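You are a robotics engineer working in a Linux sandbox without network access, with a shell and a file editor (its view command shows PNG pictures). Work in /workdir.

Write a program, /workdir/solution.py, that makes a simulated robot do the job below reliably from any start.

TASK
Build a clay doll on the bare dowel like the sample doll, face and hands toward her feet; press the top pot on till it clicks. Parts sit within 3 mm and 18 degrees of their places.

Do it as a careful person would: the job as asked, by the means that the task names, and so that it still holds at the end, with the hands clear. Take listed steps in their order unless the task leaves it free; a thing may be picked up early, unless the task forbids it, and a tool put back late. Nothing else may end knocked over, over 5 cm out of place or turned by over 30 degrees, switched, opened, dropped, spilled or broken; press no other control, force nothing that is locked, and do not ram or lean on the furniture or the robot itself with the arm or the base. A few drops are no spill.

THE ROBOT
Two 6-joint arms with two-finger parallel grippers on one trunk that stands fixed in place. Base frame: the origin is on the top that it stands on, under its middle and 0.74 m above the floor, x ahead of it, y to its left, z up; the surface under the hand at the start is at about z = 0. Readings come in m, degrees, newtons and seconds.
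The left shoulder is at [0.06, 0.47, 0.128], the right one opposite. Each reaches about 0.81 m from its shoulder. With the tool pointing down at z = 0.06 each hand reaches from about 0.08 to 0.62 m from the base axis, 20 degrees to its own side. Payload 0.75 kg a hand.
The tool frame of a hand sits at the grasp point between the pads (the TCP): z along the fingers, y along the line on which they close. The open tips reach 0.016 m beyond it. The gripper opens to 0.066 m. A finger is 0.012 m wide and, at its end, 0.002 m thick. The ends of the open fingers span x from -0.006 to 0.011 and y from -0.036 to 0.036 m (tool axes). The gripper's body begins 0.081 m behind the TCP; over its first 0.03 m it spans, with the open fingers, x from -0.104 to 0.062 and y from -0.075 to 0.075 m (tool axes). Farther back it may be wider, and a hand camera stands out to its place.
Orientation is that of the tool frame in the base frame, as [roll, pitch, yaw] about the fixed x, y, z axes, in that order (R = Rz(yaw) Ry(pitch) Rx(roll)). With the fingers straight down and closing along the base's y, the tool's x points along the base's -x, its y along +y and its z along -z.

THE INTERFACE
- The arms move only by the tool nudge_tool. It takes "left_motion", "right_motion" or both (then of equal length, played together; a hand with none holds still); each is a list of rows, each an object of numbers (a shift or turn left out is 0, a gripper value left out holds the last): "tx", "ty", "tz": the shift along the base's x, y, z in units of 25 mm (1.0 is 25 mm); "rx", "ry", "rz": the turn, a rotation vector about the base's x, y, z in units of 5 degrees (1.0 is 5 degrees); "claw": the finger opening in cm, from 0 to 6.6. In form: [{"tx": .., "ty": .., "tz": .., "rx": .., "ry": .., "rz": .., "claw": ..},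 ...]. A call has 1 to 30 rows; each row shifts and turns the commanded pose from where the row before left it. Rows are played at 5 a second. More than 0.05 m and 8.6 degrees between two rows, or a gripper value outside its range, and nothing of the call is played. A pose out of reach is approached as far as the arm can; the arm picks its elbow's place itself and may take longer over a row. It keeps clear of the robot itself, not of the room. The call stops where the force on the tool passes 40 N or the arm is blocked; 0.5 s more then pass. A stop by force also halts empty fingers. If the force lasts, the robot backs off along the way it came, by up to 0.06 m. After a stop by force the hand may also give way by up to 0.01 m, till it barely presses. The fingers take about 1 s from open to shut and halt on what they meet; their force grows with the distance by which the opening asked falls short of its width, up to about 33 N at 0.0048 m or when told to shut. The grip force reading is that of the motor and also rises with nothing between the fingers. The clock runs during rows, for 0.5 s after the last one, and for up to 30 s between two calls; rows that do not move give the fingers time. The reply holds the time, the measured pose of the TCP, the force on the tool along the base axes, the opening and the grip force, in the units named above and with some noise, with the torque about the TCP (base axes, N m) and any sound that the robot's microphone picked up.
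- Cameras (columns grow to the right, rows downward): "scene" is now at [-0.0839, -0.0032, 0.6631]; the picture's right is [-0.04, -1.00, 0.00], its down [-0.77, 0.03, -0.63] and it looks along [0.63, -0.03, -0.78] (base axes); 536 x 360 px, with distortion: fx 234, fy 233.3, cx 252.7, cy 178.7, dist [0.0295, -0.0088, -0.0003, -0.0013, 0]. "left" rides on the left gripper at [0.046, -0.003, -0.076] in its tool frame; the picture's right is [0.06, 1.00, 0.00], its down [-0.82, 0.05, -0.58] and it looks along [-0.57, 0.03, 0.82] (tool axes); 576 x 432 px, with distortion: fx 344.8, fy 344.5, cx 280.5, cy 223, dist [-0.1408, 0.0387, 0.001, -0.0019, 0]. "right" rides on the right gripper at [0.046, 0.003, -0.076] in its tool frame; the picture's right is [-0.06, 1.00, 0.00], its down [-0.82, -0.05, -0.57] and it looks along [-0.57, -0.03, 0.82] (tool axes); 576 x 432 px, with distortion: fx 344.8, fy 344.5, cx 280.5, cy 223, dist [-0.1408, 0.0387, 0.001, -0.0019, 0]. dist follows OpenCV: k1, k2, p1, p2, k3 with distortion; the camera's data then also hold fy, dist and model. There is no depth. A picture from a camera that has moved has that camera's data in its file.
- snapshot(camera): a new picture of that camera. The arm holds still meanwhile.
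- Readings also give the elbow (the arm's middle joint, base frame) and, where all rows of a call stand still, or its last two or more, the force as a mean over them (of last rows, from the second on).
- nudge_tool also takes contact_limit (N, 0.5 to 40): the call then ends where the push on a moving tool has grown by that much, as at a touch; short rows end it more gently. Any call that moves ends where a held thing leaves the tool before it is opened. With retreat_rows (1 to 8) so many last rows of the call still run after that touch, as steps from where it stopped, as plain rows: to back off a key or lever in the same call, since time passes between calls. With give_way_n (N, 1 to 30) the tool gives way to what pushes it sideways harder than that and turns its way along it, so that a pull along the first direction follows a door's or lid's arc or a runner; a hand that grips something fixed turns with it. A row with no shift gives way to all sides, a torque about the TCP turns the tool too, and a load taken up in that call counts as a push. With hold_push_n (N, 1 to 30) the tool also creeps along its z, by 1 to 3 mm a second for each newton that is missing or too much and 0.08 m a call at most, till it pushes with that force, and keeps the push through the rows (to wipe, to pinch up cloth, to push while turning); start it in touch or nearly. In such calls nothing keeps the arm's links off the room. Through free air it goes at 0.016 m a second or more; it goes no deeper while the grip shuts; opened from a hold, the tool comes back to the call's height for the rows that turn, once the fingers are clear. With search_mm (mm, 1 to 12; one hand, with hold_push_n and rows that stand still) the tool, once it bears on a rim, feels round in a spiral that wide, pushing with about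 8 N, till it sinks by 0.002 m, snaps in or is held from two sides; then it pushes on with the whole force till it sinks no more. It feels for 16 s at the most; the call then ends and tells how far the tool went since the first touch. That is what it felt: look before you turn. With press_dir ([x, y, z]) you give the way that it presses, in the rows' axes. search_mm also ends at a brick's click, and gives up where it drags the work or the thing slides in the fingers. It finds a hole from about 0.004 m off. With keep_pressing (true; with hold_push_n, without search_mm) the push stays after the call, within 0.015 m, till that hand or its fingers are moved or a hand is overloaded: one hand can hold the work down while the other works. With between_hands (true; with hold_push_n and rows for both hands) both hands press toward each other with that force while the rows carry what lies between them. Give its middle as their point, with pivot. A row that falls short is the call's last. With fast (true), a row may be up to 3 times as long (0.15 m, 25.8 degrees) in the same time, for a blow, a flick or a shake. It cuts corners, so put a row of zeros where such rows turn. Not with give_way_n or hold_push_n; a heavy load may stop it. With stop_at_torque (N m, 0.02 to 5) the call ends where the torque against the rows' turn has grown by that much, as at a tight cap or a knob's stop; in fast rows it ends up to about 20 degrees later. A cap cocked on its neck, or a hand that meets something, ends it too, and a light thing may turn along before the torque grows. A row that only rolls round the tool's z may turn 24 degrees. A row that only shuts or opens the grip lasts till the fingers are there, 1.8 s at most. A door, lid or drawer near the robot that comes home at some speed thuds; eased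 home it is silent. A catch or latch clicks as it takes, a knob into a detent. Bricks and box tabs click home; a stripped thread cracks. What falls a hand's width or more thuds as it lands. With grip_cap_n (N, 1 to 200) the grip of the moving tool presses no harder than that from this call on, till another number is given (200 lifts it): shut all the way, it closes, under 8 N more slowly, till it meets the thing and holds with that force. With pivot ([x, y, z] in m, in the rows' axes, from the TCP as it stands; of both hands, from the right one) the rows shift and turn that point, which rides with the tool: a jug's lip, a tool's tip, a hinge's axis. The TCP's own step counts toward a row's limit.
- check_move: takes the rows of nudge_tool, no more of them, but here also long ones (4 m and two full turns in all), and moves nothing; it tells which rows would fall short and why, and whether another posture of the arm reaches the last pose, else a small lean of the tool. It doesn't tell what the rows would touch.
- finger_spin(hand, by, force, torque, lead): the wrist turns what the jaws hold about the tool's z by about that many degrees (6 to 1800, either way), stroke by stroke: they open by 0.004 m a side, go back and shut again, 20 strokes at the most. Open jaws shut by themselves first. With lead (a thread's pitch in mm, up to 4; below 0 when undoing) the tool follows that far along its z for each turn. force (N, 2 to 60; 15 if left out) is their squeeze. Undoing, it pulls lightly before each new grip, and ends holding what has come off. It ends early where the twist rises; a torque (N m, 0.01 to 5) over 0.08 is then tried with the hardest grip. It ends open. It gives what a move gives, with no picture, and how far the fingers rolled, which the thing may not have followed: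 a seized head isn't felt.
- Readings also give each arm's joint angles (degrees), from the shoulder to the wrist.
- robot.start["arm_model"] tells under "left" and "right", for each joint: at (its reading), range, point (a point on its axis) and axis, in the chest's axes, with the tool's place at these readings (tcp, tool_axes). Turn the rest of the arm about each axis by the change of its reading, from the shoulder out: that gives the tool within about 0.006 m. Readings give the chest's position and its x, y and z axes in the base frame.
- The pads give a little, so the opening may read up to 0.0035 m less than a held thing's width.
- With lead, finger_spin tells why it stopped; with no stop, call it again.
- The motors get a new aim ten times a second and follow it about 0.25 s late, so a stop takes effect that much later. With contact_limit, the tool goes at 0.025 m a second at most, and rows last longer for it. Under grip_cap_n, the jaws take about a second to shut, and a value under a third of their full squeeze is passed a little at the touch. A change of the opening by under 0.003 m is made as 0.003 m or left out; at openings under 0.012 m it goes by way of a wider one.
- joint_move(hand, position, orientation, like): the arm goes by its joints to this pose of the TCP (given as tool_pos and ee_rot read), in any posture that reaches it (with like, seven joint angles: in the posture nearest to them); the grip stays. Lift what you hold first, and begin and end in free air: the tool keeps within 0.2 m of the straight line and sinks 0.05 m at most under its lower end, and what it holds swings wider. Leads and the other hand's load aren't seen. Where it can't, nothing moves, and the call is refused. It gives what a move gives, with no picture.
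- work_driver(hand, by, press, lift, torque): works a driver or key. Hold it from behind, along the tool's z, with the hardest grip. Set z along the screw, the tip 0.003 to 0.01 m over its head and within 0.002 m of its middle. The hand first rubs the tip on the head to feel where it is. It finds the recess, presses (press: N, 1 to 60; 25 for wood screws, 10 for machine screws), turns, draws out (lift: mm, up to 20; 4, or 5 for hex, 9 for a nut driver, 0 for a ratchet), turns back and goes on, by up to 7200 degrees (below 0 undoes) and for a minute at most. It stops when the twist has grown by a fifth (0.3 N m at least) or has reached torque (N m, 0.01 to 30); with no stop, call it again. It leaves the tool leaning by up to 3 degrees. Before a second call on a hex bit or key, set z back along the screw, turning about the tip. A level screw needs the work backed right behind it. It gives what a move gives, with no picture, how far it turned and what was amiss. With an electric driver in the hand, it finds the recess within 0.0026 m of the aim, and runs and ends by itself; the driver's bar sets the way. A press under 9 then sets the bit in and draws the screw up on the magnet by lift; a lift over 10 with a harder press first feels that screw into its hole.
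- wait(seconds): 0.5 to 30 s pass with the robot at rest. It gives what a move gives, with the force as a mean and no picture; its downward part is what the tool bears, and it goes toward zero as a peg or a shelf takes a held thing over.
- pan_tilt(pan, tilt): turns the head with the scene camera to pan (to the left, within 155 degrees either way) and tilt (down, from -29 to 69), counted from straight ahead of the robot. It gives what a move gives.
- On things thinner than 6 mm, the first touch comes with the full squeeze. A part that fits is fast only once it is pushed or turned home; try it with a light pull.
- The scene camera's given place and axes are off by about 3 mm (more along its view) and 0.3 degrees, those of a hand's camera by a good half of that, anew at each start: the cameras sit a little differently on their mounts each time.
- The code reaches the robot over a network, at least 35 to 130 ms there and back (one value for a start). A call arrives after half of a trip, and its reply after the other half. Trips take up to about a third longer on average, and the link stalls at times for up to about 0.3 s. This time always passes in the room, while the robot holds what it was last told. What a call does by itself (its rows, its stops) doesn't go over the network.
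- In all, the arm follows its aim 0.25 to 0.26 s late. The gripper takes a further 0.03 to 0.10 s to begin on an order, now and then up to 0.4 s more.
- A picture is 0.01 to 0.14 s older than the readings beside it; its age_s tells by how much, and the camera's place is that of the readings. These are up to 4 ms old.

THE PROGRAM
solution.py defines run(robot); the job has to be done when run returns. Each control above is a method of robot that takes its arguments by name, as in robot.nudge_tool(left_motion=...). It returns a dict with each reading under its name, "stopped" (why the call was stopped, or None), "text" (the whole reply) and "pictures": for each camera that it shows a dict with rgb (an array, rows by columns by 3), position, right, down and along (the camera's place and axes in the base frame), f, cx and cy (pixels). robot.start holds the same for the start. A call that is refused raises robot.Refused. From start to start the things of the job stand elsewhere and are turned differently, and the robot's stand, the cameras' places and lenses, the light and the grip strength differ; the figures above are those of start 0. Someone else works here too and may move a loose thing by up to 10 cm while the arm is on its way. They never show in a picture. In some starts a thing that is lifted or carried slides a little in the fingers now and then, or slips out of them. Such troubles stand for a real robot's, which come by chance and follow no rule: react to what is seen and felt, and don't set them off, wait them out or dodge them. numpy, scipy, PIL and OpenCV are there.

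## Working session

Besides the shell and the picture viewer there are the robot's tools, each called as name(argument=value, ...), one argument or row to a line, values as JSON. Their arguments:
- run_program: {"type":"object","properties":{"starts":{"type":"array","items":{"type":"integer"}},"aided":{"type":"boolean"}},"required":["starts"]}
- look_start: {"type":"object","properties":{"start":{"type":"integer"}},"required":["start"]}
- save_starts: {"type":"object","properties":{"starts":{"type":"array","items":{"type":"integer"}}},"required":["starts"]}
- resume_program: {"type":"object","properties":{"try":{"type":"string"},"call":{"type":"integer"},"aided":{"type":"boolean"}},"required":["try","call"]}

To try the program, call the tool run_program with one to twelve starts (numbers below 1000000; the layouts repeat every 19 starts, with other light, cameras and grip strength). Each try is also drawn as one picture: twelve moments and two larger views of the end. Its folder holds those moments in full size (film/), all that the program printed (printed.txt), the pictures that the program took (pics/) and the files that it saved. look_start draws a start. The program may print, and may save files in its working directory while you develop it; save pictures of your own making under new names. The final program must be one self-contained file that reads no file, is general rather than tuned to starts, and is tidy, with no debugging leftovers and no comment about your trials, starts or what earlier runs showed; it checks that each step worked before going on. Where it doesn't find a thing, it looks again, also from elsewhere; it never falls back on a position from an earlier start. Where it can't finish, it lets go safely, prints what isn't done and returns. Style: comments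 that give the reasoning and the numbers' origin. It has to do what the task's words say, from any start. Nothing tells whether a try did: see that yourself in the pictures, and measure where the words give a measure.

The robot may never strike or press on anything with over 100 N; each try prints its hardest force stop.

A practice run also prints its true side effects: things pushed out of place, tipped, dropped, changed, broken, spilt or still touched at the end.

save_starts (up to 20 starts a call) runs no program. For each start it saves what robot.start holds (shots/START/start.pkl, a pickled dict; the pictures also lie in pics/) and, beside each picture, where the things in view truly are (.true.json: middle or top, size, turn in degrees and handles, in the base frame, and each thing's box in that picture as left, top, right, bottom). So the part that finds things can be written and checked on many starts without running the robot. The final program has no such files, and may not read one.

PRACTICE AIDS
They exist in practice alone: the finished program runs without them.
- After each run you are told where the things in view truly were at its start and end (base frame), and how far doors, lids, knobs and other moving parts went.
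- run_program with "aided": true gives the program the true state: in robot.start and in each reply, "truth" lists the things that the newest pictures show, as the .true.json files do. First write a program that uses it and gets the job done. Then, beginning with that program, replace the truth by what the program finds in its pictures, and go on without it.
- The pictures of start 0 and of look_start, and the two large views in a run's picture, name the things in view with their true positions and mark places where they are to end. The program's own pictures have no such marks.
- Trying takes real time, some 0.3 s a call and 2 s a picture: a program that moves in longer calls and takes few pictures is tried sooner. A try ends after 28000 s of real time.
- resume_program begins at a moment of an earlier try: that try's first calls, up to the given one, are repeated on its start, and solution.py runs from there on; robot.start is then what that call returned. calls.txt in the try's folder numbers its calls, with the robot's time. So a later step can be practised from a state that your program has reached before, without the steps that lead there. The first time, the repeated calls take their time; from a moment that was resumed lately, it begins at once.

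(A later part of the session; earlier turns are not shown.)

```bash
cd /workdir; cat src/d_arm.py src/e_bench.py
```

```text
# -------------------------------------------------------------------------------------- arms
OPEN = 66 * MM
# An arm's errors: six joint offsets (sized after the stated 2 to 6 degrees), a small shift and turn
# of the hand, and a shift of the whole arm.
ARM_GIVE = np.r_[np.array([1, 1, 1, 4, 4, 4]) * DEG, leeway(3, 3, 0.25, 0.01), np.full(3, 12 * MM)]
# Measured by moving each joint to and fro: how far it trails its command for friction, and how far
# it yields to a torque (per N m).
TRAIL = np.array([0.22, 0.5, 0.45, 0.08, 0.05, 0.2]) * DEG
YIELD = np.array([0, 0.15, 0.14, 0.5, 0.3, 0]) * DEG


class Trouble(Exception):
    """A step did not work."""


def sag(side, q, push=0):
    """What to add to joint commands for the arm's weight (masses usual for such an arm) and a push down."""
    elbow, wrist, tool = links(side, q + np.vstack([np.zeros(6), 1e-4 * np.eye(6)]))
    energy = 9.81 * (0.77 * elbow[:, 2, 3] + 0.63 * wrist[:, 2, 3] + 0.6 * (tool @ [-0.025, 0, -0.09, 1])[:, 2])
    energy -= push * tool[:, 2, 3]
    return YIELD * (energy[1:] - energy[0]) / 1e-4


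def spaced(start, end, count):
    return np.linspace(np.array(start, float), np.array(end, float), count)


def hand_balls(opening):
    """The hand as balls (x, y, z, radius) in the tool frame, from its stated extent and pictures of it."""
    blade = np.vstack([spaced(tip, root, 9) for tip, root in zip(FINGER[:4], FINGER[4:])])
    blade = np.vstack([np.c_[blade, np.zeros(len(blade))], spaced((-8, 20, -66, 17), (15, 20, -66, 17), 2)])
    blade[:, 1] += opening / 2 / MM
    return MM * np.vstack([
        blade, blade * [1, -1, 1, 1],
        spaced((-8, -62, -96, 15), (-8, 62, -96, 15), 7), spaced((10, -62, -96, 15), (10, 62, -96, 15), 7),  # rail
        spaced((54, -12, -72, 2), (54, 12, -72, 2), 4), spaced((60, -12, -83, 2), (60, 12, -83, 2), 4),      # camera
        spaced((40, 0, -90, 17), (25, 0, -110, 17), 2),
        spaced((-102, -20, -97, 2), (-102, 20, -97, 2), 7), spaced((-90, -10, -113, 14), (-90, 10, -113, 14), 3),
        spaced((-75, 0, -122, 22), (-35, 0, -120, 22), 3),                                      # housing on top
        spaced((0, 0, -125, 34), (0, 0, -200, 34), 4)])                                         # motor and wrist


class Arm:
    """One arm: its readings, its calibration and moves that allow for its soft joints.

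    Joint angles are always those of the readings; tool poses are always the true ones.
    """

    def __init__(self, robot, side):
        self.robot, self.side = robot, side
        self.errors, self.calibrated = np.zeros(len(ARM_GIVE)), False
        self.tint, self.held = None, None           # `held` is a Thing posed in the tool frame
        self.clicked = False
        self.read(robot.start)
        self.mount = self.told_mount = inv(self.reading) @ View(robot.start["pictures"][side], 1).told
        self.take_rest()

    def read(self, reply):
        axes = Rotation.from_euler("xyz", reply[self.side + "_ee_rot"], degrees=True).as_matrix()
        self.reading = pose_of(reply[self.side + "_tool_pos"], axes)
        self.q = joints_for(self.side, self.reading)
        self.opening = reply[self.side + "_grip_width"]
        self.clicked |= bool(re.search("heard:.*(snap|click)", reply.get("text", "")))
        self.reply = reply

    def tool_at(self, q, errors=None):
        errors = self.errors if errors is None else errors
        return shift(*errors[12:]) @ links(self.side, q + errors[:6])[2] @ moved(np.eye(4), errors[6:12])

    def joints_at(self, T):
        nominal = shift(*-self.errors[12:]) @ T @ inv(moved(np.eye(4), self.errors[6:12]))
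        return joints_for(self.side, nominal) - self.errors[:6]

    @property
    def tool(self):
        return self.tool_at(self.q)

    def camera_sway(self, q):
        """How the camera's pose depends on each of the arm's errors."""
        here = self.tool_at(q) @ self.mount
        return np.transpose([step_to(here, self.tool_at(q, self.errors + e) @ self.mount) / 1e-5
                             for e in 1e-5 * np.eye(len(self.errors))])

    def balls(self, q, opening=None, held=None):
        """Centres (..., n, 3) and radii of balls that cover the hand, what it holds and the links."""
        hand = hand_balls(self.opening if opening is None else opening)
        if held:
            hand = np.vstack([hand, np.c_[apply(held.pose, RIMS[held.name]), np.zeros(len(RIMS[held.name]))]])
        elbow, wrist, _ = links(self.side, q + self.errors[:6])
        limbs = np.concatenate([apply(wrist, spaced((0, 0, 0), (0, 0, -FOREARM), 6)),
                                apply(elbow, spaced((-UPPER_ARM[0], 0, 0), np.negative(UPPER_ARM), 6)[:3])], -2)
        centres = np.concatenate([apply(self.tool_at(q), hand[:, :3]), limbs + self.errors[12:]], -2)
        return centres, np.r_[hand[:, 3], np.full(9, 0.04)]

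    def play(self, goals, claw=None, push=None):
        """Move through joint goals, one a row, each led by the friction and sag expected there.

        `push` is a new force straight down, in newtons, which the rows build up evenly.
        """
        rows, pushes = [], np.linspace(self.push, self.push if push is None else push, len(goals) + 1)[1:]
        for q, self.push in zip(goals, pushes):
            self.way = np.where(np.abs(q - self.goal) > 0.02 * DEG, np.sign(q - self.goal), self.way)
            self.goal = q
            pose = links(self.side, q + self.bias + self.way * TRAIL + sag(self.side, q, self.push))[2]
            step = step_to(self.command, pose) / np.repeat([0.025, 5 * DEG], 3)
            rows.append(dict(zip(("tx", "ty", "tz", "rx", "ry", "rz"), map(float, step))))
            self.command = pose
        rows.append({"tx": 0.0} if claw is None else {"claw": float(np.clip(claw * 100, 0, 6.6))})
        for first in range(0, len(rows), 30):
            try:
                self.read(self.robot.nudge_tool(**{self.side + "_motion": rows[first:first + 30]}))
                stopped = self.reply["stopped"]
            except self.robot.Refused as refusal:
                stopped = refusal
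            if stopped:
                self.take_rest()
                raise Trouble(f"the {self.side} arm was stopped: {stopped}")

    def take_rest(self):
        """Assume that the robot aims at the pose that it is in."""
        self.goal, self.bias, self.way, self.push = self.q, np.zeros(6), np.zeros(6), 0
        self.command = links(self.side, self.q + sag(self.side, self.q))[2]

    def follow(self, waypoints, pace=0.03):
        """Run through joint waypoints at `pace` metres a row, easing in and out."""
        path = np.vstack([spaced(a, b, 40)[1:] for a, b in zip([self.goal, *waypoints], waypoints)])
        path = np.vstack([self.goal, path])
        tools = self.tool_at(path)
        turns = Rotation.from_matrix(tools[1:, :3, :3] @ np.swapaxes(tools[:-1, :3, :3], 1, 2)).magnitude()
        effort = np.max([norm(np.diff(tools[:, :3, 3], axis=0), axis=1) / pace, turns / (pace * 200 * DEG),
                         np.abs(np.diff(path, axis=0)).max(1) / (pace * 300 * DEG)], 0)
        run = np.r_[0, np.cumsum(effort + 1e-9)]
        strides = np.r_[0.5, np.ones(int(run[-1])), 0.5, 0.2]
        stops = np.cumsum(strides) / strides.sum() * run[-1]
        self.play(np.transpose([np.interp(stops, run, joint) for joint in path.T]))

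    def line(self, start, end, stride):
        """Joint goals for a straight move of the tool, `stride` metres apart."""
        step = step_to(start, end)
        count = int(max(norm(step[:3]) / stride, norm(step[3:]) / (stride * 250 * DEG))) + 1
        return self.joints_at(np.array([moved(start, step * k / count) for k in range(1, count + 1)]))

    def slide(self, end, stride=0.008, push=None):
        goals = self.line(self.tool_at(self.goal), end, stride)
        if np.isnan(goals).any():
            raise Trouble("a straight move is out of reach")
        self.play(goals, push=push)

    def take_stock(self):
        """In free air, a shortfall beyond what friction explains shows that the robot's aim is not ours.

        That is so after a move that the robot cut short.
        """
        off = step_to(links(self.side, self.goal)[2], self.reading)
        note("stock", "", off / np.repeat([MM, DEG], 3))
        if norm(off[:3]) > 8 * MM or norm(off[3:]) > 2 * DEG:
            self.command = moved(self.command, off)
            self.play([self.goal] * 2)

    def learn(self):
        """Fold most of what the joints fell short by into the commands to come."""
        self.bias += 0.8 * (self.goal - self.q)

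    def trim(self, point, place, across, within=0.6 * MM):
        """Bring a point of the tool frame to a place, as measured along the two directions `across`.

        Joints 4 and 5 alone do it: they have the least friction, so they follow a correction of a
        fraction of a millimetre.  Returns how far off the point still is.
        """
        nudges = 1e-4 * np.array([np.zeros(6), [0, 0, 0, 1, 0, -np.cos(self.q[4])], [0, 0, 0, 0, 1, 0]])
        for last in (False, False, False, True):
            offs = (place - (self.tool_at(self.q + nudges) @ np.r_[point, 1])[:, :3]) @ np.transpose(across)
            if last or norm(offs[0]) < within:
                return norm(offs[0])
            J, off = (offs[0] - offs[1:]).T / 1e-4, offs[0] * min(0.8, 2.5 * MM / norm(offs[0]))
            self.bias += np.linalg.solve(J.T @ J + 0.04 ** 2 * np.eye(2), J.T @ off) @ nudges[1:] / 1e-4
            self.play([self.goal])

    def creep(self, end, stride=0.003):
        """Move slowly to a pose, and learn on the way what it takes to get there to a millimetre."""
        self.learn()
        self.slide(end, stride)

    def bear_down(self, end, most, stride=0.003):
        """Creep straight down, turning what the last move fell short by into a push of `most` N at most.

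        Aiming the soft arm ever deeper would also push sideways, and tip the loose stand.
        """
        aim = self.tool_at(self.goal)
        lag = self.tool[2, 3] - aim[2, 3]
        give = self.tool[2, 3] - self.tool_at(self.q + sag(self.side, self.q, 1) - sag(self.side, self.q))[2, 3]
        self.bias += 0.8 * np.nan_to_num(self.joints_at(raised(aim, lag)) - self.q)
        if end[2, 3] > aim[2, 3] - MM:      # a tiny step may reverse a joint, and its friction with it
            end = aim
        self.slide(end, stride, np.clip(self.push + min(0.8 * lag / give, 5), -5, most))

    def relax(self):
        """Stop pushing, and stay where the tool has got to."""
        self.goal, self.way = self.q, np.zeros(6)
        self.play([self.goal] * (1 + int(abs(self.push) / 5)), push=0)

    def grip(self, opening):
        self.play([], claw=opening)

    def feels(self, name):
        """Whether the shut fingers are as far apart as they can be with that part between them."""
        return self.opening > 0.55 * GRIPS[name][2] * MM

    def view(self, picture):
        view = View(picture, 1 if self.tint is None else self.tint)
        view.arm, view.q = self, joints_for(self.side, view.told @ inv(self.told_mount))
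        view.give = leeway(0.3, 0.3, 0.08, 0.08)     # what the error model leaves unexplained
        view.hand = Thing("fingers", np.eye(4), pieces=fingers(self.opening))
        return view

    def find_mount(self, views):
        """Place the camera on the hand by where the fingers show in its pictures."""
        found = []
        for view in views:
            hand, others = view.hand, view.things
            hand.pose = hand.home = view.pose @ inv(self.mount)
            hand.give, view.things = leeway(4, 4, 0.01, 0.01), [hand]
            adjust([view], [hand], (20, 10, 5, 2))
            found.append((inv(hand.pose) @ view.pose)[:3, 3])
            view.things, view.slack = others, np.zeros(6)
        self.mount = pose_of(np.median(found, 0), self.mount[:3, :3])

    def snapshot(self):
        return self.view(self.robot.snapshot(camera=self.side)["pictures"][self.side])


def rims(name):
    """A few points round a part that stand for it when it is carried."""
    points = np.vstack([piece.points for piece in SHAPES[name]])
    ways = rings([(0.3, -1), (1, -1), (1, 0), (1, 1)], 8)
    return points[np.unique((points @ ways.T).argmax(0))]


RIMS = {name: rims(name) for name in ORDER}


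# ------------------------------------------------------------------------------------- bench
RADII = dict(zip(ORDER, np.array([28.5, 24.3, 17, 12.5, 19.5, 15, 21.5, 15]) * MM))
# The robot's own fixed parts as upright cylinders (x, y, radius, bottom, top), measured in the scene
# picture: the camera pole with its foot, and each arm's plate, turret and shoulder.
FIXTURES = [(-0.02, 0, 0.052, 0, 0.09), (-0.035, 0, 0.04, 0, 0.75)] + [
    (0.06, y, radius, 0, top) for y in (-0.47, 0.47) for radius, top in ((0.11, 0.015), (0.068, 0.085), (0.048, 0.17))]
WALL = 0.64                                 # a wall stands just beyond the left arm's plate
RESTS = {"right": shift(0.30, -0.50, 0.30) @ pointing(0, 70 * DEG),
         "left": shift(0.30, 0.50, 0.30) @ pointing(0, 70 * DEG)}
SIGHT = np.array([-np.sin(19 * DEG), 0, np.cos(19 * DEG)])     # from a hand's camera, past the fingertips


def cylinders(thing):
    """Upright cylinders that cover a thing; of the stand, without the parts on it."""
    x, y, z = thing.pose[:3, 3]
    if thing.name == "stand":
        feet = thing.pose @ [36 * MM, 0, 21 * MM, 1]
        return [(x, y, 45 * MM, 0, z + BASE_HEIGHT), (*feet[:2], 13 * MM, 0, feet[2]), (x, y, 3 * MM, 0, z + DOWEL_TOP)]
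    if thing.name == "sample":              # a card leans on its base
        return [(x, y, 58 * MM, 0, z + 32 * MM), (x, y, 33 * MM, 0, z + 228 * MM)]
    points = apply(thing.pose, RIMS[thing.name])
    low, high = points.min(0), points.max(0)
    middle = (low + high)[:2] / 2
    return [(*middle, norm(points[:, :2] - middle, axis=1).max(), low[2], high[2])]


class Bench:
    """What is known about the work place, and the ways of looking at it and moving about in it."""

    def __init__(self, robot):
        self.robot = robot
        self.right, self.left = self.arms = [Arm(robot, "right"), Arm(robot, "left")]
        self.tint = self.board = self.stand = self.sample = self.overview = None
        self.parts = {}                     # loose parts by name
        self.stacked = 0                    # how many parts sit in their places
        self.threaded = False               # whether the next one is on the dowel
        self.stand_known = False            # whether the stand has been measured since it last moved
        self.random = np.random.default_rng(0)

    @property
    def things(self):
        return [t for t in (self.board, self.stand, self.sample, *self.parts.values()) if t]

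    @property
    def stack(self):
        return [Thing(name, raised(self.stand.pose, SEATS[name])) for name in ORDER[:self.stacked]]

    def dress_stand(self, without=None):
        """Give the stand's shape the parts that are on it, but for one that is dealt with on its own."""
        self.stand.pieces = doll(self.stacked, without) + dowel(self.stacked + (without in ORDER[self.stacked:]))
        self.parts = {name: part for name, part in self.parts.items() if name not in ORDER[:self.stacked]}

    def ground(self, points):
        """Height of the board or the table under the points."""
        local = (points[..., :2] - self.board.pose[:2, 3]) @ self.board.pose[:2, :2]
        return np.where((np.abs(local) < BOARD[:2] / 2).all(-1), BOARD[2], 0)

    def level(self, places, radius):
        """Whether there is no edge of the board within `radius` of the places."""
        return np.ptp(self.ground(places[..., None, :2] + rings([(radius, 0)], 12)[:, :2]), axis=-1) == 0

    # ------------------------------------------------------------------------------- moving

    def obstacles(self, ignore=None):
        things = [t for t in self.things[1:] + self.stack if not ignore or t.name != ignore.name]
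        return FIXTURES + [c for thing in things for c in cylinders(thing)]

    def clearance(self, arm, q, opening=None, held=None, ignore=None, close=False):
        """Least distance of the arm from anything, for each set of joint angles; -1 out of range.

        In `close` work the fingers are placed by sight, and a millimetre above what a part rests on
        is as good as a centimetre elsewhere.
        """
        valid = ((q > JOINTS_LOW) & (q < JOINTS_HIGH)).all(-1)
        result = np.full(valid.shape, -1.0)
        centres, radii = arm.balls(q[valid], opening, held)
        x, y, z = np.moveaxis(np.float32(centres), -1, 0)
        worth = np.where((radii == 0) & close, 15, 1)
        if self.stand is None:              # nothing seen yet: all but the upper arm stays above the dolls
            gap = np.where(np.arange(len(radii)) < len(radii) - 3, z - 0.24, 1)
        else:
            local = np.abs((centres[..., :2] - self.board.pose[:2, 3]) @ self.board.pose[:2, :2]) - BOARD[:2] / 2
            gap = np.minimum(z * worth, np.maximum(local.max(-1), (z - BOARD[2]) * worth))
        gap = np.minimum(gap, WALL - y)
        for cx, cy, radius, bottom, top in self.obstacles(ignore):
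            on_stand = self.stand and norm(self.stand.pose[:2, 3] - [cx, cy]) < 10 * MM
            beside, above = np.hypot(x - cx, y - cy) - radius, np.maximum((z - top) * (worth if on_stand else 1), bottom - z)
            gap = np.minimum(gap, np.hypot(beside.clip(0), above.clip(0)) + np.maximum(beside, above).clip(None, 0))
        other = self.left if arm is self.right else self.right
        others, other_radii = other.balls(other.q)
        bulky, mine = other_radii > 0.02, radii > 0.012
        apart = norm(centres[:, mine, None] - others[bulky], axis=-1) - other_radii[bulky] - 0.06
        gap[:, mine] = np.minimum(gap[:, mine], apart.min(-1))
        result[valid] = (gap - radii).min(-1)
        return result

    def route(self, arm, goal):
        """Joint waypoints that keep clear of everything: the shortest way through a few trial postures."""
        def clear(q):
            return self.clearance(arm, q, held=arm.held)

        ends = np.array([arm.goal, goal])
        margin = 0.02 if arm.calibrated else 0.04
        margins = np.minimum(margin, clear(ends) - 2 * MM)
        tools = arm.tool_at(ends)
        nodes = arm.joints_at(np.array([raised(T, height) for T in tools for height in (0.03, 0.07, 0.14, 0.22)]))
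        for spread in (0.5, 1, 1.5):
            steps = self.random.normal([0, 0, 0.14, 0, 0, 0], spread * np.array([0.05, 0.05, 0.08, 0.3, 0.3, 0.3]), (60, 6))
            between = ends[0] + self.random.random((60, 1)) * (ends[1] - ends[0])
            nodes = np.vstack([nodes, arm.joints_at(np.array([moved(T, step) for T in tools for step in steps])),
                               between + self.random.normal(0, 0.3 * spread, (60, 6))])
            nodes = nodes[clear(nodes) > margin]
            every = np.vstack([ends, nodes])
            cost = norm((every[:, None] - every) * [1, 1, 0.8, 0.3, 0.4, 0.15], axis=-1) + 0.02
            passed = set()
            for _ in range(250):
                lengths, before = dijkstra(cost, indices=1, return_predecessors=True)
                if not np.isfinite(lengths[0]):
                    break
                path = [0]
                while path[-1] != 1:
                    path.append(before[path[-1]])
                for a, b in set(zip(path, path[1:])) - passed:
                    q = spaced(every[a], every[b], int(cost[a, b] / 0.025) + 3)
                    way = np.linspace(0, cost[a, b], len(q))
                    # Close to either end the margin need not be wider than it is at that end.
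                    need = np.minimum(margins[0] + 0.1 * way if a == 0 else margin,
                                      margins[1] + 0.1 * way[::-1] if b == 1 else margin)
                    if (clear(q) < np.minimum(need, margin)).any():
                        cost[a, b] = cost[b, a] = np.inf
                        break
                    passed.add((a, b))
                else:
                    return list(every[path[1:]])
        raise Trouble(f"no free way for the {arm.side} arm")

    def travel(self, arm, pose):
        goal = arm.joints_at(pose)
        if np.isnan(goal).any():
            raise Trouble(f"a place is out of the {arm.side} arm's reach")
        if np.abs(goal - arm.goal).max() > 0.1 * DEG:
            arm.bias = np.zeros(6)
            arm.follow(self.route(arm, goal), 0.02 if arm.held else 0.032)
            arm.take_stock()

    def rest(self, arm):
        self.travel(arm, RESTS[arm.side])

    def lookouts(self, arm, target, distances, pitches, margin):
        """Free tool poses, and their joint angles, from which the camera has a clear sight of the target."""
        headings = bearing(target - SHOULDERS[arm.side][:3, 3]) + np.arange(-180, 180, 15) * DEG
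        axes = pointing(*(a.ravel() for a in np.meshgrid(headings, np.array(pitches) * DEG)))
        poses = np.vstack([shift(*target) @ axes @ shift(*-(arm.mount[:3, 3] + d * SIGHT)) for d in distances])
        q = arm.joints_at(poses)
        good = self.clearance(arm, q, OPEN) > margin
        rays = target + np.linspace(0.1, 1, 20)[:, None] * ((poses @ arm.mount)[:, None, :3, 3] - target)
        for x, y, radius, _, top in FIXTURES + [c for thing in [self.sample, *self.stack] for c in cylinders(thing)]:
            if np.hypot(target[0] - x, target[1] - y) > radius:
                good &= ~((np.hypot(rays[..., 0] - x, rays[..., 1] - y) < radius + 0.015) & (rays[..., 2] < top)).any(1)
        return poses[good], q[good]

    # ------------------------------------------------------------------------------ looking

    def look(self, arm=None):
        """A new picture from an arm's camera, or else the scene camera's."""
        view = arm.snapshot() if arm else View(self.robot.snapshot(camera="scene")["pictures"]["scene"],
                                               1 if self.tint is None else self.tint)
        view.things = self.things
        if not arm:
            view.things = view.things + [self.body(a) for a in self.arms]
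            if self.overview:
                view.slack = self.overview.slack
        return view

    @staticmethod
    def body(arm):
        """The arm as a thing that hides others from the scene camera."""
        centres, radii = arm.balls(arm.q)
        around = rings([(0, -1), (1, -0.5), (1, 0.5), (0, 1)], 6)
        cloud = (centres[:, None] + (radii[:, None, None] + 0.015) * around) / MM
        return Thing("arm", np.eye(4), pieces=[Piece("black", np.vstack(cloud[span]))
                                               for span in (slice(0, -9), slice(-9, -3), slice(-4, None))])

    def spot(self, name, views, near=None, within=0.15):
        """The likeliest place of a thing's foot, by its colours in all of the views, and its score."""
        places = GRID if near is None else GRID[norm(GRID - near[:2], axis=1) < within]
        for x, y, radius, _, _ in FIXTURES:
            places = places[np.hypot(places[:, 0] - x, places[:, 1] - y) > radius]
        feet = np.c_[places, self.ground(places)]
        total, count = np.zeros(len(feet)), np.zeros(len(feet))
        for view in views:
            index, drawn = view.paint([t for t in view.things + self.things if t.name not in ("board", name)])
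            hidden = cv2.dilate(np.uint8(index >= 0), np.ones((5, 5), np.uint8)) > 0

            def blob(colour, height, radius):
                return spot_scores(view, colour, feet + [0, 0, height], radius, hidden)

            stack = {"sample": ORDER, "stand": ORDER[:self.stacked]}.get(name)
            if stack:
                score = np.mean([blob(SHAPES[n][0].colour, SEATS[n] + HEIGHTS[n] / 2, RADII[n])
                                 for n in stack if n not in ("necklace", "head", "pad")], 0)
            elif name == "stand":
                score = blob("white", BASE_HEIGHT, 42 * MM) + np.nan_to_num(np.mean(
                    [blob("wood", height, 4 * MM) for height in (0.04, 0.07, 0.1, 0.13, 0.16, 0.19)], 0))
            else:
                score = blob(SHAPES[name][0].colour, HEIGHTS[name] / 2, RADII[name])
                if name == "head":          # black alone might be a shadow
                    score = 2 * np.sqrt(score.clip(0) * blob("tan", HEIGHTS[name] / 2, RADII[name]).clip(0.02))
            total, count = total + np.nan_to_num(score), count + np.isfinite(score)
        score = total / np.maximum(count, 1)
        return feet[score.argmax()], score.max()

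    def survey(self):
        """Raise the arms out of the way and find the board, the two stands and the parts."""
        for arm in self.arms:
            if arm.tool[2, 3] < 0.285:
                arm.slide(raised(arm.tool, 0.285 - arm.tool[2, 3]), 0.02)
        for arm in self.arms:
            self.rest(arm)
        for pan, tilt in ((0, 58), (0, 66), (20, 55), (-20, 55)):
            self.robot.pan_tilt(pan=pan, tilt=tilt)
            self.tint = self.board = self.stand = self.sample = None
            view = self.look()
            # The reddest third of the near surface is bare table; that gives a first colour balance.
            near = np.c_[GRID, np.zeros(len(GRID))][(GRID[:, 0] < 0.35) & (np.abs(GRID[:, 1]) < 0.35)][::7]
            warmth = view.lookup(view.rgb[..., 0] / view.rgb[..., 2], view.project(near), 0)
            self.tint = median_colour(view, near[warmth > np.percentile(warmth, 65)]) / TABLE_TINT
            view.balance(self.tint)
            self.board = Thing("board", find_board(view), leeway(10, 0.2, 0.05, 3))
            grey = median_colour(view, apply(self.board.pose, 0.9 * SHAPES["board"][0].points))
            view.balance(grey)
            self.tint = self.tint * grey
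            foot, sample_score = self.spot("sample", [view])
            self.sample = Thing("sample", shift(*foot), STANDING)
            foot, stand_score = self.spot("stand", [view], self.board.pose[:3, 3], 0.3)
            self.stand = Thing("stand", shift(*foot), STANDING)
            if min(sample_score, stand_score) > 0.2:
                break
        else:
            self.stand = self.sample = None
            raise Trouble("the stand and the sample doll were not found")
        # The boldest colours first: each part found is masked out for the fainter ones.
        for name in ("frill", "skirt", "large pot", "pad", "bodice", "small pot", "head", "necklace"):
            foot, score = self.spot(name, [view])
            if score > 0.25:
                self.parts[name] = Thing(name, shift(*foot), leeway(10, 3, 8, 90))
        view.things = self.things + view.things[-2:]
        self.overview = view

    def calibrate(self, arm, count=8):
        """Find an arm's errors from pictures of the bench taken in postures that differ widely."""
        nearest = self.stand if arm is self.right else self.sample
        found = [self.lookouts(arm, target, (0.22, 0.30), (45, 60, 75, 90, 105), 0.045)
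                 for target in (self.stand.pose[:3, 3] + [0, 0, 0.04], nearest.pose[:3, 3] + [0, 0, 0.09])]
        poses, q = (np.concatenate(column) for column in zip(*found))
        if len(q) < count:
            raise Trouble(f"the {arm.side} arm has no room to look round")
        chosen = [np.abs(q - q.mean(0)).sum(1).argmin()]
        while len(chosen) < count:
            chosen.append(norm((q[:, None] - q[chosen]) * [1, 2, 2, 0.7, 1, 0.5], axis=-1).min(1).argmax())
        views = []
        for k in sorted(chosen, key=lambda k: q[k, 5]):
            try:
                self.travel(arm, poses[k])
            except Trouble:
                continue
            views.append(self.look(arm))
        if len(views) < count / 2 or not self.fit_arm(arm, views):
            arm.errors = np.zeros(len(ARM_GIVE))
            raise Trouble(f"the {arm.side} arm's pictures did not fit the bench")
        arm.calibrated = True

    def fit_arm(self, arm, views):
        top = apply(self.board.pose, SHAPES["board"][0].points * [0.8, 0.9, 1])
        greys = [median_colour(view, top, view.paint(view.things)[0] > 0) for view in views]
        arm.tint = np.median([grey for grey in greys if grey is not None], 0)
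        for view in views:
            view.balance(arm.tint)
        arm.find_mount(views)
        marks = [t for t in self.things if t.name not in FACING]
        if self.right.calibrated:           # the second arm joins the first one's frame
            marks, views_too = [t for t in marks if t.name not in ORDER], []
            for thing in marks:
                thing.home, thing.give = thing.pose, leeway(0.5, 0.2, 0.05, 1)
        else:
            views_too = [self.overview]
            adjust(views_too, marks, (4, 3, 2))
        for reaches in ((20, 14), (14, 10, 7)):
            for view in views:
                view.slack = np.zeros(6)
                view.turn_onto(self.things)
            adjust(views_too + views, marks, reaches, arm)
        shares = adjust(views_too + views, marks, (5, 3, 2, 2), arm)
        note("calibrated", arm.side, np.array([shares[t] for t in marks]) * 100, arm.errors[:6] / DEG)
        return min(shares[self.stand], shares[self.sample]) > 0.3
```

```bash
cd /workdir; cat src/f_find.py src/g_plan.py
```

```text
# ------------------------------------------------------------------------------ finding parts
# Leeway of a part in the tool frame: just as it was taken, and after it has slid.
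TAKEN = np.array([0.7 * MM, 1 * MM, 0.7 * MM, 3 * DEG, 0.1 * DEG, 3 * DEG])
SLID = np.array([3 * MM, 1 * MM, 3 * MM, 4 * DEG, 8 * DEG, 4 * DEG])


def attitudes(name):
    """The ways in which a part may lie, each with a factor that favours the likelier ones."""
    own = spins(18 if name in FACING else 1)
    ways = [(T, 1.0) for T in own]
    ways += [(H @ turn(1, 17 * DEG) @ inv(H) @ T, 0.97) for H in spins(6) for T in own[::2]]   # on the board's edge
    ways += [(H @ turn(1, np.pi / 2) @ T, 0.95) for H in spins(15) for T in own[::3]]
    if HEIGHTS[name] > 10 * MM:             # the flat rings are the same either way up
        ways += [(turn(1, np.pi) @ T, 0.93) for T in own[::2]]
    return ways


class Swatch:
    """How well the pixels of a view fit the colours of one kind of thing."""

    def __init__(self, view, thing):
        self.view = view
        self.colours = sorted({piece.colour for piece in thing.pieces})
        own = apply(inv(view.pose), thing.centre[None])[0]
        self.pixel = own[2] / view.f
        others = [t for t in view.things if t.name not in ("board", "fingers", thing.name)]
        ahead = [norm(thing.centre[:2] - view.pose[:2, 3]) - norm(t.pose[:2, 3] - view.pose[:2, 3]) for t in others]
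        nearer = [t for t, by in zip(others, ahead) if by > 10 * MM]
        self.around = [t for t in others if t.name == "stand" and norm(t.pose[:2, 3] - thing.pose[:2, 3]) < 10 * MM]
        glare = ramp(view.hsv[..., 1], 0.45, 0.25) * ramp(view.hsv[..., 2], 1.5, 2)       # tells nothing either way
        shows = (view.inside & (view.paint(nearer)[0] < 0)) * (1 - glare)
        self.maps = np.dstack([(likeness(view.hsv, colour) - 0.35) * shows for colour in self.colours])

    def agreement(self, thing, offsets):
        """Area on which the thing's colours are borne out, less that on which they are not, for each offset."""
        index, drawn = self.view.paint([thing] + self.around)
        layer = np.array([self.colours.index(p.colour) if t is thing else -1 for t, p, _, _ in drawn] + [-1])
        stride = max(1, round(1.2 * MM / self.pixel))
        layers = layer[index[::stride, ::stride]]
        v, u = np.nonzero(layers >= 0)
        moves = self.view.project(thing.centre + offsets) - self.view.project(thing.centre[None])
        uv = np.clip(np.round(np.c_[u, v] * stride + moves[:, None]), 0, self.view.size - 1).astype(int)
        return self.maps[uv[..., 1], uv[..., 0], layers[v, u]].sum(1) * (stride * self.pixel) ** 2


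def refit(views, thing, reaches):
    """Put a thing in the views in place of its namesake and fit it; returns the share of its outline found."""
    for view in views:
        view.things = [t for t in view.things if t.name != thing.name] + [thing]
        view.slack = np.zeros(6)
    return adjust(views, [thing], reaches)[thing]


def best_fit(views, trials, offsets, reaches):
    """Of many trial poses (thing, factor), the one that fits the views best once it is refined.

    Returns it with the share of its outline that was found.
    """
    swatches = [Swatch(view, trials[0][0]) for view in views]
    merits = []
    for thing, factor in trials:
        scores = sum(swatch.agreement(thing, offsets) for swatch in swatches)
        thing.pose = thing.home = shift(*offsets[scores.argmax()]) @ thing.pose
        merits.append(scores.max() * factor)
    results = {}
    for k in np.argsort(merits)[::-1][:5]:
        thing, factor = trials[k]
        share = refit(views, thing, reaches)
        results[thing] = sum(swatch.agreement(thing, np.zeros((1, 3)))[0] for swatch in swatches) * factor * (1 + share)
    best = max(results, key=results.get)
    return best, refit(views, best, reaches[-3:]) if results[best] > 0 else 0


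def lattice(reach, step, axes):
    """Offsets on a square grid in the plane of two axes."""
    steps = np.arange(-reach, reach + step / 2, step)
    offsets = np.zeros((len(steps) ** 2, 3))
    offsets[:, axes] = np.stack(np.meshgrid(steps, steps), -1).reshape(-1, 2)
    return offsets


class Finder(Bench):
    """Finds out exactly how the parts lie, on the bench and in the hand."""

    def refresh(self):
        """Follow up, in a scene picture, things that are plainly no longer where they were."""
        view = self.look()
        for thing in [self.stand, *self.parts.values()]:
            if thing.name in ORDER[self.stacked:self.stacked + self.threaded]:
                continue
            foot, score = self.spot(thing.name, [view], thing.centre, 0.13)
            if score > 0.3 and self.spot(thing.name, [view], thing.centre, 0.015)[1] < score / 2:
                note("moved", thing.name, thing.pose[:3, 3] / MM, foot / MM, score)
                thing.pose = thing.home = shift(*foot) @ turn(2, bearing(thing.pose[:, 0]))
                self.stand_known &= thing is not self.stand

    def search(self, name):
        """Look for a part all over the bench: with the scene camera, then from above with each hand's."""
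        self.parts.pop(name, None)
        for arm in self.arms:
            self.rest(arm)
        foot, score = self.spot(name, [self.look()])
        for arm, x, y in ((self.right, 0.35, -0.25), (self.right, 0.1, -0.25), (self.right, 0.4, 0),
                          (self.left, 0.35, 0.25), (self.left, 0.1, 0.25)):
            if score > 0.25:
                break
            views = self.inspect(arm, np.array([x, y, 0]), (0.32, 0.4), 1)
            foot, score = self.spot(name, views) if views else (foot, 0)
        if score <= 0.25:
            raise Trouble(f"the {name} was not found")
        self.parts[name] = Thing(name, shift(*foot))

    def inspect(self, arm, target, distances, count, pitches=(55, 70, 85, 100)):
        """Up to `count` pictures of a place, from the nearest postures that differ by 30 degrees in their sight."""
        self.engage(arm)
        if arm.opening < OPEN - 2 * MM:     # the fingers hide least when they are wide open
            arm.grip(OPEN)
        poses, q = self.lookouts(arm, target, distances, pitches, 0.025)
        sights = poses[:, :3, :3] @ SIGHT
        views, open_to_try = [], np.ones(len(q), bool)
        while len(views) < count and open_to_try.any():
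            effort = norm((q - arm.goal) * [1, 1, 1, 0.6, 0.6, 0.4], axis=1)
            k = np.flatnonzero(open_to_try)[effort[open_to_try].argmin()]
            open_to_try &= sights @ sights[k] < np.cos(30 * DEG)
            self.travel(arm, poses[k])
            views.append(self.look(arm))
        return views

    def engage(self, arm):
        """Get the other arm out of the way and this one ready."""
        self.rest(self.left if arm is self.right else self.right)
        if not arm.calibrated:
            self.calibrate(arm)

    def locate(self, name):
        """Measure the pose of a loose part from two close pictures."""
        for _ in range(4):
            if name not in self.parts:
                self.search(name)
            aim = self.parts[name].centre
            views = self.inspect(self.right, aim, (0.17, 0.23), 2)
            if len(views) < 2:
                views = self.inspect(self.left, aim, (0.17, 0.23), 2) or views
            foot, score = self.spot(name, views, aim, 0.13)
            if score < 0.2:
                del self.parts[name]
            elif norm(foot[:2] - aim[:2]) > 0.035:
                self.parts[name] = Thing(name, shift(*foot))
            elif self.pose_part(name, views, foot):
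                return self.parts[name]
            else:
                del self.parts[name]
        raise Trouble(f"the {name} could not be made out")

    def pose_part(self, name, views, foot):
        trials = []
        for T, factor in attitudes(name):
            points = apply(T, RIMS[name])
            middle = np.r_[T[:2, 2] * HEIGHTS[name] / 2, points[:, 2].min()]
            trials.append((Thing(name, shift(*foot - middle) @ T, LOOSE), factor))
        part, share = best_fit(views, trials, lattice(9 * MM, 1.5 * MM, [0, 1]), (10, 7, 5, 3, 2))
        if tilt_of(part.pose) < 30 * DEG:   # it stands flat, unless it plainly leans on the board's edge
            level = self.level(part.centre, RADII[name] + 4 * MM)
            height = self.ground(part.centre) if level else BOARD[2] * (part.pose[2, 3] > BOARD[2] / 2)
            flat = Thing(name, upright(part.pose, height), leeway(5, 0.5, 0.05, 10))
            flat_share = refit(views, flat, (7, 5, 3, 2))
            if level or flat_share > share - 0.06 or tilt_of(part.pose) < 3 * DEG:
                part, share = flat, flat_share
        self.parts[name] = part
        note("posed", name, part, share, views)
        return share > 0.4

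    def fit_stand(self, views, reaches, others=()):
        """Fit the stand's place; its feet are out of sight from close by, so its turn is kept."""
        self.stand.home = upright(self.stand.pose, self.ground(self.stand.centre))
        self.stand.give = leeway(3, 1, 0.05, 0.01)
        return adjust(views, [self.stand, *others], reaches)

    def check_stand(self):
        """Measure the stand's place, and the way that its feet point; returns the pictures."""
        stand = self.stand
        for side in (0, -120 * DEG, 120 * DEG):         # the feet may be hidden behind the skirt
            toes = stand.pose @ turn(2, side) @ [48 * MM, 0, 0.03, 1]
            views = self.inspect(self.right, toes[:3], (0.22, 0.28), 2, (50, 60))
            foot, score = self.spot("stand", views, stand.centre, 0.13)
            if score > 0.3 and norm(foot[:2] - stand.centre[:2]) > 12 * MM:
                stand.pose = shift(*foot) @ turn(2, bearing(stand.pose[:, 0]))
            if not views or self.fit_stand(views, (20, 12, 8, 4, 2))[stand] < 0.3:
                continue
            whole, stand.pieces = stand.pieces, [piece for piece in stand.pieces if piece not in FEET]
            trials = [(Thing("feet", stand.pose @ T, leeway(0.3, 0.5, 0.05, 10), FEET), 0.85 + 0.15 * T[0, 0])
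                      for T in spins(45)]
            feet, share = best_fit(views, trials, np.zeros((1, 3)), (7, 5, 3, 2))
            note("feet", "stand", feet, share, views)
            stand.pieces = whole
            for view in views:
                view.things.remove(next(t for t in view.things if t.name == "feet"))
            if share > 0.4:
                stand.pose = shift(*stand.pose[:3, 3]) @ turn(2, bearing(feet.pose[:, 0]))
                self.stand_known = True
                return views
        raise Trouble("the stand and its feet could not be made out")

    def find_on_dowel(self, name, views):
        """Measure how a part sits on the dowel; None if it is not there."""
        seat = raised(self.stand.pose, SEATS[name])
        trials = [(Thing(name, seat @ T, leeway(2, 4, 4, 15)), 1) for T in spins(24 if name in FACING else 1)]
        heights = [0] if name in ORDER[:self.stacked] else np.arange(0, DOWEL_TOP - SEATS[name], 2 * MM)
        self.dress_stand(without=name)
        part, _ = best_fit(views, trials, np.outer(heights, [0, 0, 1]), (10, 7, 5, 3, 2))
        self.fit_stand(views, (10, 7, 5, 3, 2))
        part.home, part.give = shift(*self.stand.pose[:2, 3] - part.home[:2, 3], 0) @ part.home, leeway(0.5, 4, 4, 15)
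        share = refit(views, part, (5, 3, 2))
        note("placed", name, part, share, views)
        self.dress_stand()
        for view in views:
            view.things = [t for t in view.things if t.name not in ORDER[:self.stacked]]
        return part if share > 0.35 else None

    def measure_held(self, arm, view):
        """Update the pose of the held part in the tool frame; returns by how much its mouth has moved.

        The part's distance and its turn about the line of the pads hardly show in its outline, and
        its pose on the bench tells them better.  So that is kept unless the part has plainly slid.
        """
        held, close, before = arm.held, view.in_hand(), arm.held.pose
        reaches = 16, 10, 6, 4, 2, 2
        share = refit([close], held, reaches[3:])
        slid = [Thing(held.name, before, give) for give in (SLID * [1, 1, 1, 1, 0.01, 1], SLID, SLID)]
        fits = [(thing, refit([close], thing, some)) for thing, some in zip(slid, (reaches, reaches[2:], reaches))]
        if max(share, *(fit[1] for fit in fits)) < 0.5:
            about = shift(*(before[:3, 3] + before[:3, 2] * GRIPS[held.name][0] * MM))
            trials = [(Thing(held.name, about @ turn(1, angle) @ inv(about) @ before, SLID), 1)
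                      for angle in np.arange(-48, 49, 8) * DEG]
            fits.append(best_fit([close], trials, lattice(15 * MM, 1.5 * MM, [0, 2]), reaches))
        other, other_share = max(fits, key=lambda fit: fit[1])
        note("fits", held.name, share, np.array([fit[1] for fit in fits]) * 100, step_to(held.pose, other.pose) / np.repeat([MM, DEG], 3))
        if other_share > share + 0.08:
            held.pose, held.home, share = other.pose, other.pose, other_share
        note("held", held.name, held, share, [close], arm)
        if share < 0.3:
            held.pose = before
            raise Trouble(f"the {held.name} is not in the hand as it should be")
        return norm(step_to(before, held.pose)[:3])


# ----------------------------------------------------------------------------- planning grips
# The fingers close across a part's axis, so that they centre it.  For each part, in mm and degrees:
# the height of the grip (where the part is widest), how far beyond the TCP the pads meet it (low
# grips need the very tips), its width, and the best pitch of the hand.  The pitch is a trade: the
# housing on top of the hand has to pass the dowel, the camera underneath has to clear the table.
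GRIPS = {"skirt": (10, 9, 57, 36), "frill": (6, 11, 49, 37), "bodice": (20, 5, 47, 48), "necklace": (5, 11, 24, 55),
         "head": (18.4, 6, 39.5, 50), "pad": (5, 11, 30, 55), "large pot": (13.4, 7, 42.5, 50),
         "small pot": (10, 9, 29.5, 60)}
PITCHES = np.array([32, 35, 38, 41, 45, 50, 55, 60, 66, 73, 81, 90]) * DEG
AZIMUTHS = np.arange(-180, 180, 10) * DEG
# The bodice is held by its shoulders or between hands and back; the fingers have to pass the head's bun.
SIDES = {"bodice": AZIMUTHS[::9], "head": AZIMUTHS[np.abs(np.sin(AZIMUTHS)) < 0.66]}
BACK_OFF = shift(0, 0, -45 * MM)            # the hand comes and goes along its fingers
LIFT, HOVER = 25 * MM, 28 * MM
DROP = 3 * MM                               # a part that hangs high in the fingers may settle by this much
ENOUGH, AMPLE = 5 * MM, 22 * MM             # clearances


def opening_for(name):
    return min(OPEN, (GRIPS[name][2] + 20) * MM)


def grasps(name):
    """Tool poses in the part's frame, by pitch and azimuth."""
    height, depth = np.array(GRIPS[name][:2]) * MM
    azimuths = SIDES.get(name, AZIMUTHS)
    pinch = np.array([3.3 * MM, 0, depth])
    x, _, z = FINGER[0] * MM - pinch        # the fingers' lowest corner stays 1.5 mm above the part's underside
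    poses = np.array([shift(0, 0, max(height, 1.5 * MM + z * np.sin(pitch) + x * np.cos(pitch)))
                      @ pointing(azimuths, np.full(len(azimuths), pitch)) @ shift(*-pinch) for pitch in PITCHES])
    if name == "bodice":                    # half way between its hands and its back
        poses[:, 1::2] = shift(5.5 * MM, 0, 5 * MM) @ poses[:, 1::2]
    return poses


class Planner(Finder):
    """Chooses grips that work both where a part is taken and where it has to go."""

    def room(self, arm, poses, name, ignore=None):
        """The least clearance over the first axis of `poses`; 10 degrees to a joint's limit count as 2 cm."""
        result = np.full(poses.shape[1:-2], AMPLE)
        for q in arm.joints_at(poses):
            free = result > 0
            spare = ENOUGH + 0.1 * np.nan_to_num(np.minimum(q - JOINTS_LOW, JOINTS_HIGH - q)[free].min(-1))
            gap = self.clearance(arm, q[free], opening_for(name), ignore=ignore, close=True)
            result[free] = np.min([result[free], spare, gap], 0)
        return result

    def room_on_bench(self, arm, tools, part):
        way = np.array([tools, tools @ BACK_OFF, raised(tools, LIFT), tools @ shift(0, 0, -20 * MM)])
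        return self.room(arm, way, part.name, part)

    def room_on_dowel(self, arm, grips, name):
        heights = np.linspace(SEATS[name], DOWEL_TOP + HOVER, 6)
        way = [raised(self.stand.pose, height) @ grips for height in heights]
        return self.room(arm, np.array(way + [way[0] @ BACK_OFF]), name)

    def final_grasps(self, arm, name):
        """The grasps of a part, each with the room that it leaves on the way down the dowel."""
        grips = grasps(name)
        room = self.room_on_dowel(arm, grips, name)
        if name not in FACING:              # a round part may go on with any side to the front
            room = np.broadcast_to(room.max(1, keepdims=True), room.shape)
        liking = np.broadcast_to(-0.3 * MM * np.abs(PITCHES / DEG - GRIPS[name][3])[:, None], room.shape)
        usable = room > ENOUGH
        return grips[usable], room[usable], liking[usable]

    def best_final(self, arm, part, finals):
        """The best of the final grasps for a part as it lies, and its room (below ENOUGH: there is none)."""
        grips, room, liking = finals
        if not len(grips):
            return None, -1
        here = self.room_on_bench(arm, part.pose @ grips, part)
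        both = np.minimum(here, room)
        best = np.where(both > ENOUGH, both + 0.2 * (here + room) + liking, -1).argmax()
        return grips[best], both[best]

    def fingertips(self, part):
        """An arm, and its pose in the part's frame with the tips of the fingers on top of the part.

        A steep hand in line with the arm puts the least twist on the soft wrist.
        """
        headings, pitches = (a.ravel() for a in np.meshgrid(AZIMUTHS, PITCHES[:-2]))
        poses = shift(0, 0, HEIGHTS[part.name]) @ pointing(headings, pitches) @ shift(*-FINGER[0] * MM)
        places = [raised(self.stand.pose, height) for height in (SEATS[part.name], part.pose[2, 3] + HOVER)]
        for arm in self.arms:
            way = np.array([place @ poses @ back for place in places for back in (np.eye(4), BACK_OFF)])
            room = self.room(arm, way, part.name, part)
            twist = np.nan_to_num(np.abs(arm.joints_at(way[0])[:, 3]))
            if room.max() > ENOUGH:
                return arm, poses[np.where(room > ENOUGH, room + 0.02 * (pitches - twist), -1).argmax()]
        raise Trouble(f"no way to press on the {part.name}")

    def turning_grip(self, part, angle):
        """An arm, its grasp of a seated part, and the steps in which it can turn that by `angle` or some of it."""
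        grips = grasps(part.name).reshape(-1, 4, 4)
        for share in (1, 0.6, 0.3):
            turns = turn(2, np.linspace(0, share * angle, int(abs(share * angle) / (4 * DEG)) + 2))
            way = np.array([part.pose @ T @ grips @ back for T in turns[[0, -1]] for back in (np.eye(4), BACK_OFF)])
            for arm in self.arms:
                room = self.room(arm, way, part.name, part)
                if room.max() > MM:         # the parts above are slimmer than their cylinders
                    return arm, grips[room.argmax()], turns
        raise Trouble(f"no way to turn the {part.name}")

    def heading_on_dowel(self, arm):
        """The turn of the held part about the dowel that leaves the hand most room, or None."""
        name, grip = arm.held.name, inv(arm.held.pose)
        yaws = np.array([0, -3, 3, -6, 6]) * DEG if name in FACING else AZIMUTHS
        room = self.room_on_dowel(arm, turn(2, yaws) @ raised(grip, DROP), name)
        if name in FACING:
            merit = np.minimum(room, 2 * ENOUGH) - 0.02 * np.abs(yaws)
        else:                               # among the roomy headings, the one with the wrist least twisted
            q = arm.joints_at(raised(self.stand.pose, DOWEL_TOP) @ turn(2, yaws) @ grip)
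            merit = room - 0.004 * np.nan_to_num(np.abs(q[:, 3]) + np.abs(q[:, 4] - 55 * DEG))
        best = np.where(room > 0.6 * ENOUGH, merit, -1).argmax()
        return yaws[best] if room[best] > 0.6 * ENOUGH else None

    def passes_down(self, arm, yaw):
        """Whether there is still room for the way down the dowel, with the part as it now sits in the hand."""
        return self.room_on_dowel(arm, turn(2, np.array([yaw])) @ raised(inv(arm.held.pose), DROP), arm.held.name)[0] > 0

    def staging(self, arm, part, grip, finals):
        """A free, flat place on which `arm` can stand the part so that the right arm has a final grasp."""
        places = GRID[::9][(np.abs(GRID[::9] - [0.3, -0.12]) < [0.2, 0.26]).all(1)]
        radius = norm(RIMS[part.name][:, :2], axis=1).max()
        flat = self.level(places, radius + 5 * MM)
        space = np.min([norm(places - [x, y], axis=1) - r - radius for x, y, r, _, _ in self.obstacles(part)], 0)
        merit = np.where(flat & (space > 0.015), np.minimum(space, 0.06) - 0.15 * norm(places - [0.3, -0.15], axis=1), -1)
        yaws, best = turn(2, AZIMUTHS[::2]), (ENOUGH, None)
        for _ in range(25):
            if merit.max() == -1 or best[0] > 3 * ENOUGH:
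                break
            place = places[merit.argmax()]
            merit[norm(places - place, axis=1) < 0.04] = -1
            poses = shift(*place, self.ground(place)) @ yaws
            room = self.room_on_bench(arm, poses @ raised(grip, DROP), part)
            for k in np.argsort(-room)[:len(yaws) if part.name in FACING else 1]:
                if room[k] > best[0]:
                    then = self.room_on_bench(self.right, poses[k] @ finals[0], part).clip(None, finals[1])
                    both = min(room[k], then.max(initial=-1))
                    best = max(best, (both, poses[k]), key=lambda pair: pair[0])
        return best[1]

    def choose(self, part):
        """An arm and a grasp for a part: one that can go on to the dowel, or else one that can move it."""
        for arm in self.arms:
            grip, room = self.best_final(arm, part, self.final_grasps(arm, part.name))
            if room > ENOUGH:
                return arm, grip
        finals = self.final_grasps(self.right, part.name)
        grips = grasps(part.name)
        steepness = np.broadcast_to(-0.01 * np.abs(PITCHES - 65 * DEG)[:, None], grips.shape[:2]).ravel()
        grips = grips.reshape(-1, 4, 4)
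        for arm in self.arms:
            room = self.room_on_bench(arm, part.pose @ grips, part)
            for k in np.argsort(-(room + steepness))[:40:3]:
                if room[k] > ENOUGH and self.staging(arm, part, grips[k], finals) is not None:
                    return arm, grips[k]
        raise Trouble(f"no way to grip the {part.name}")
```

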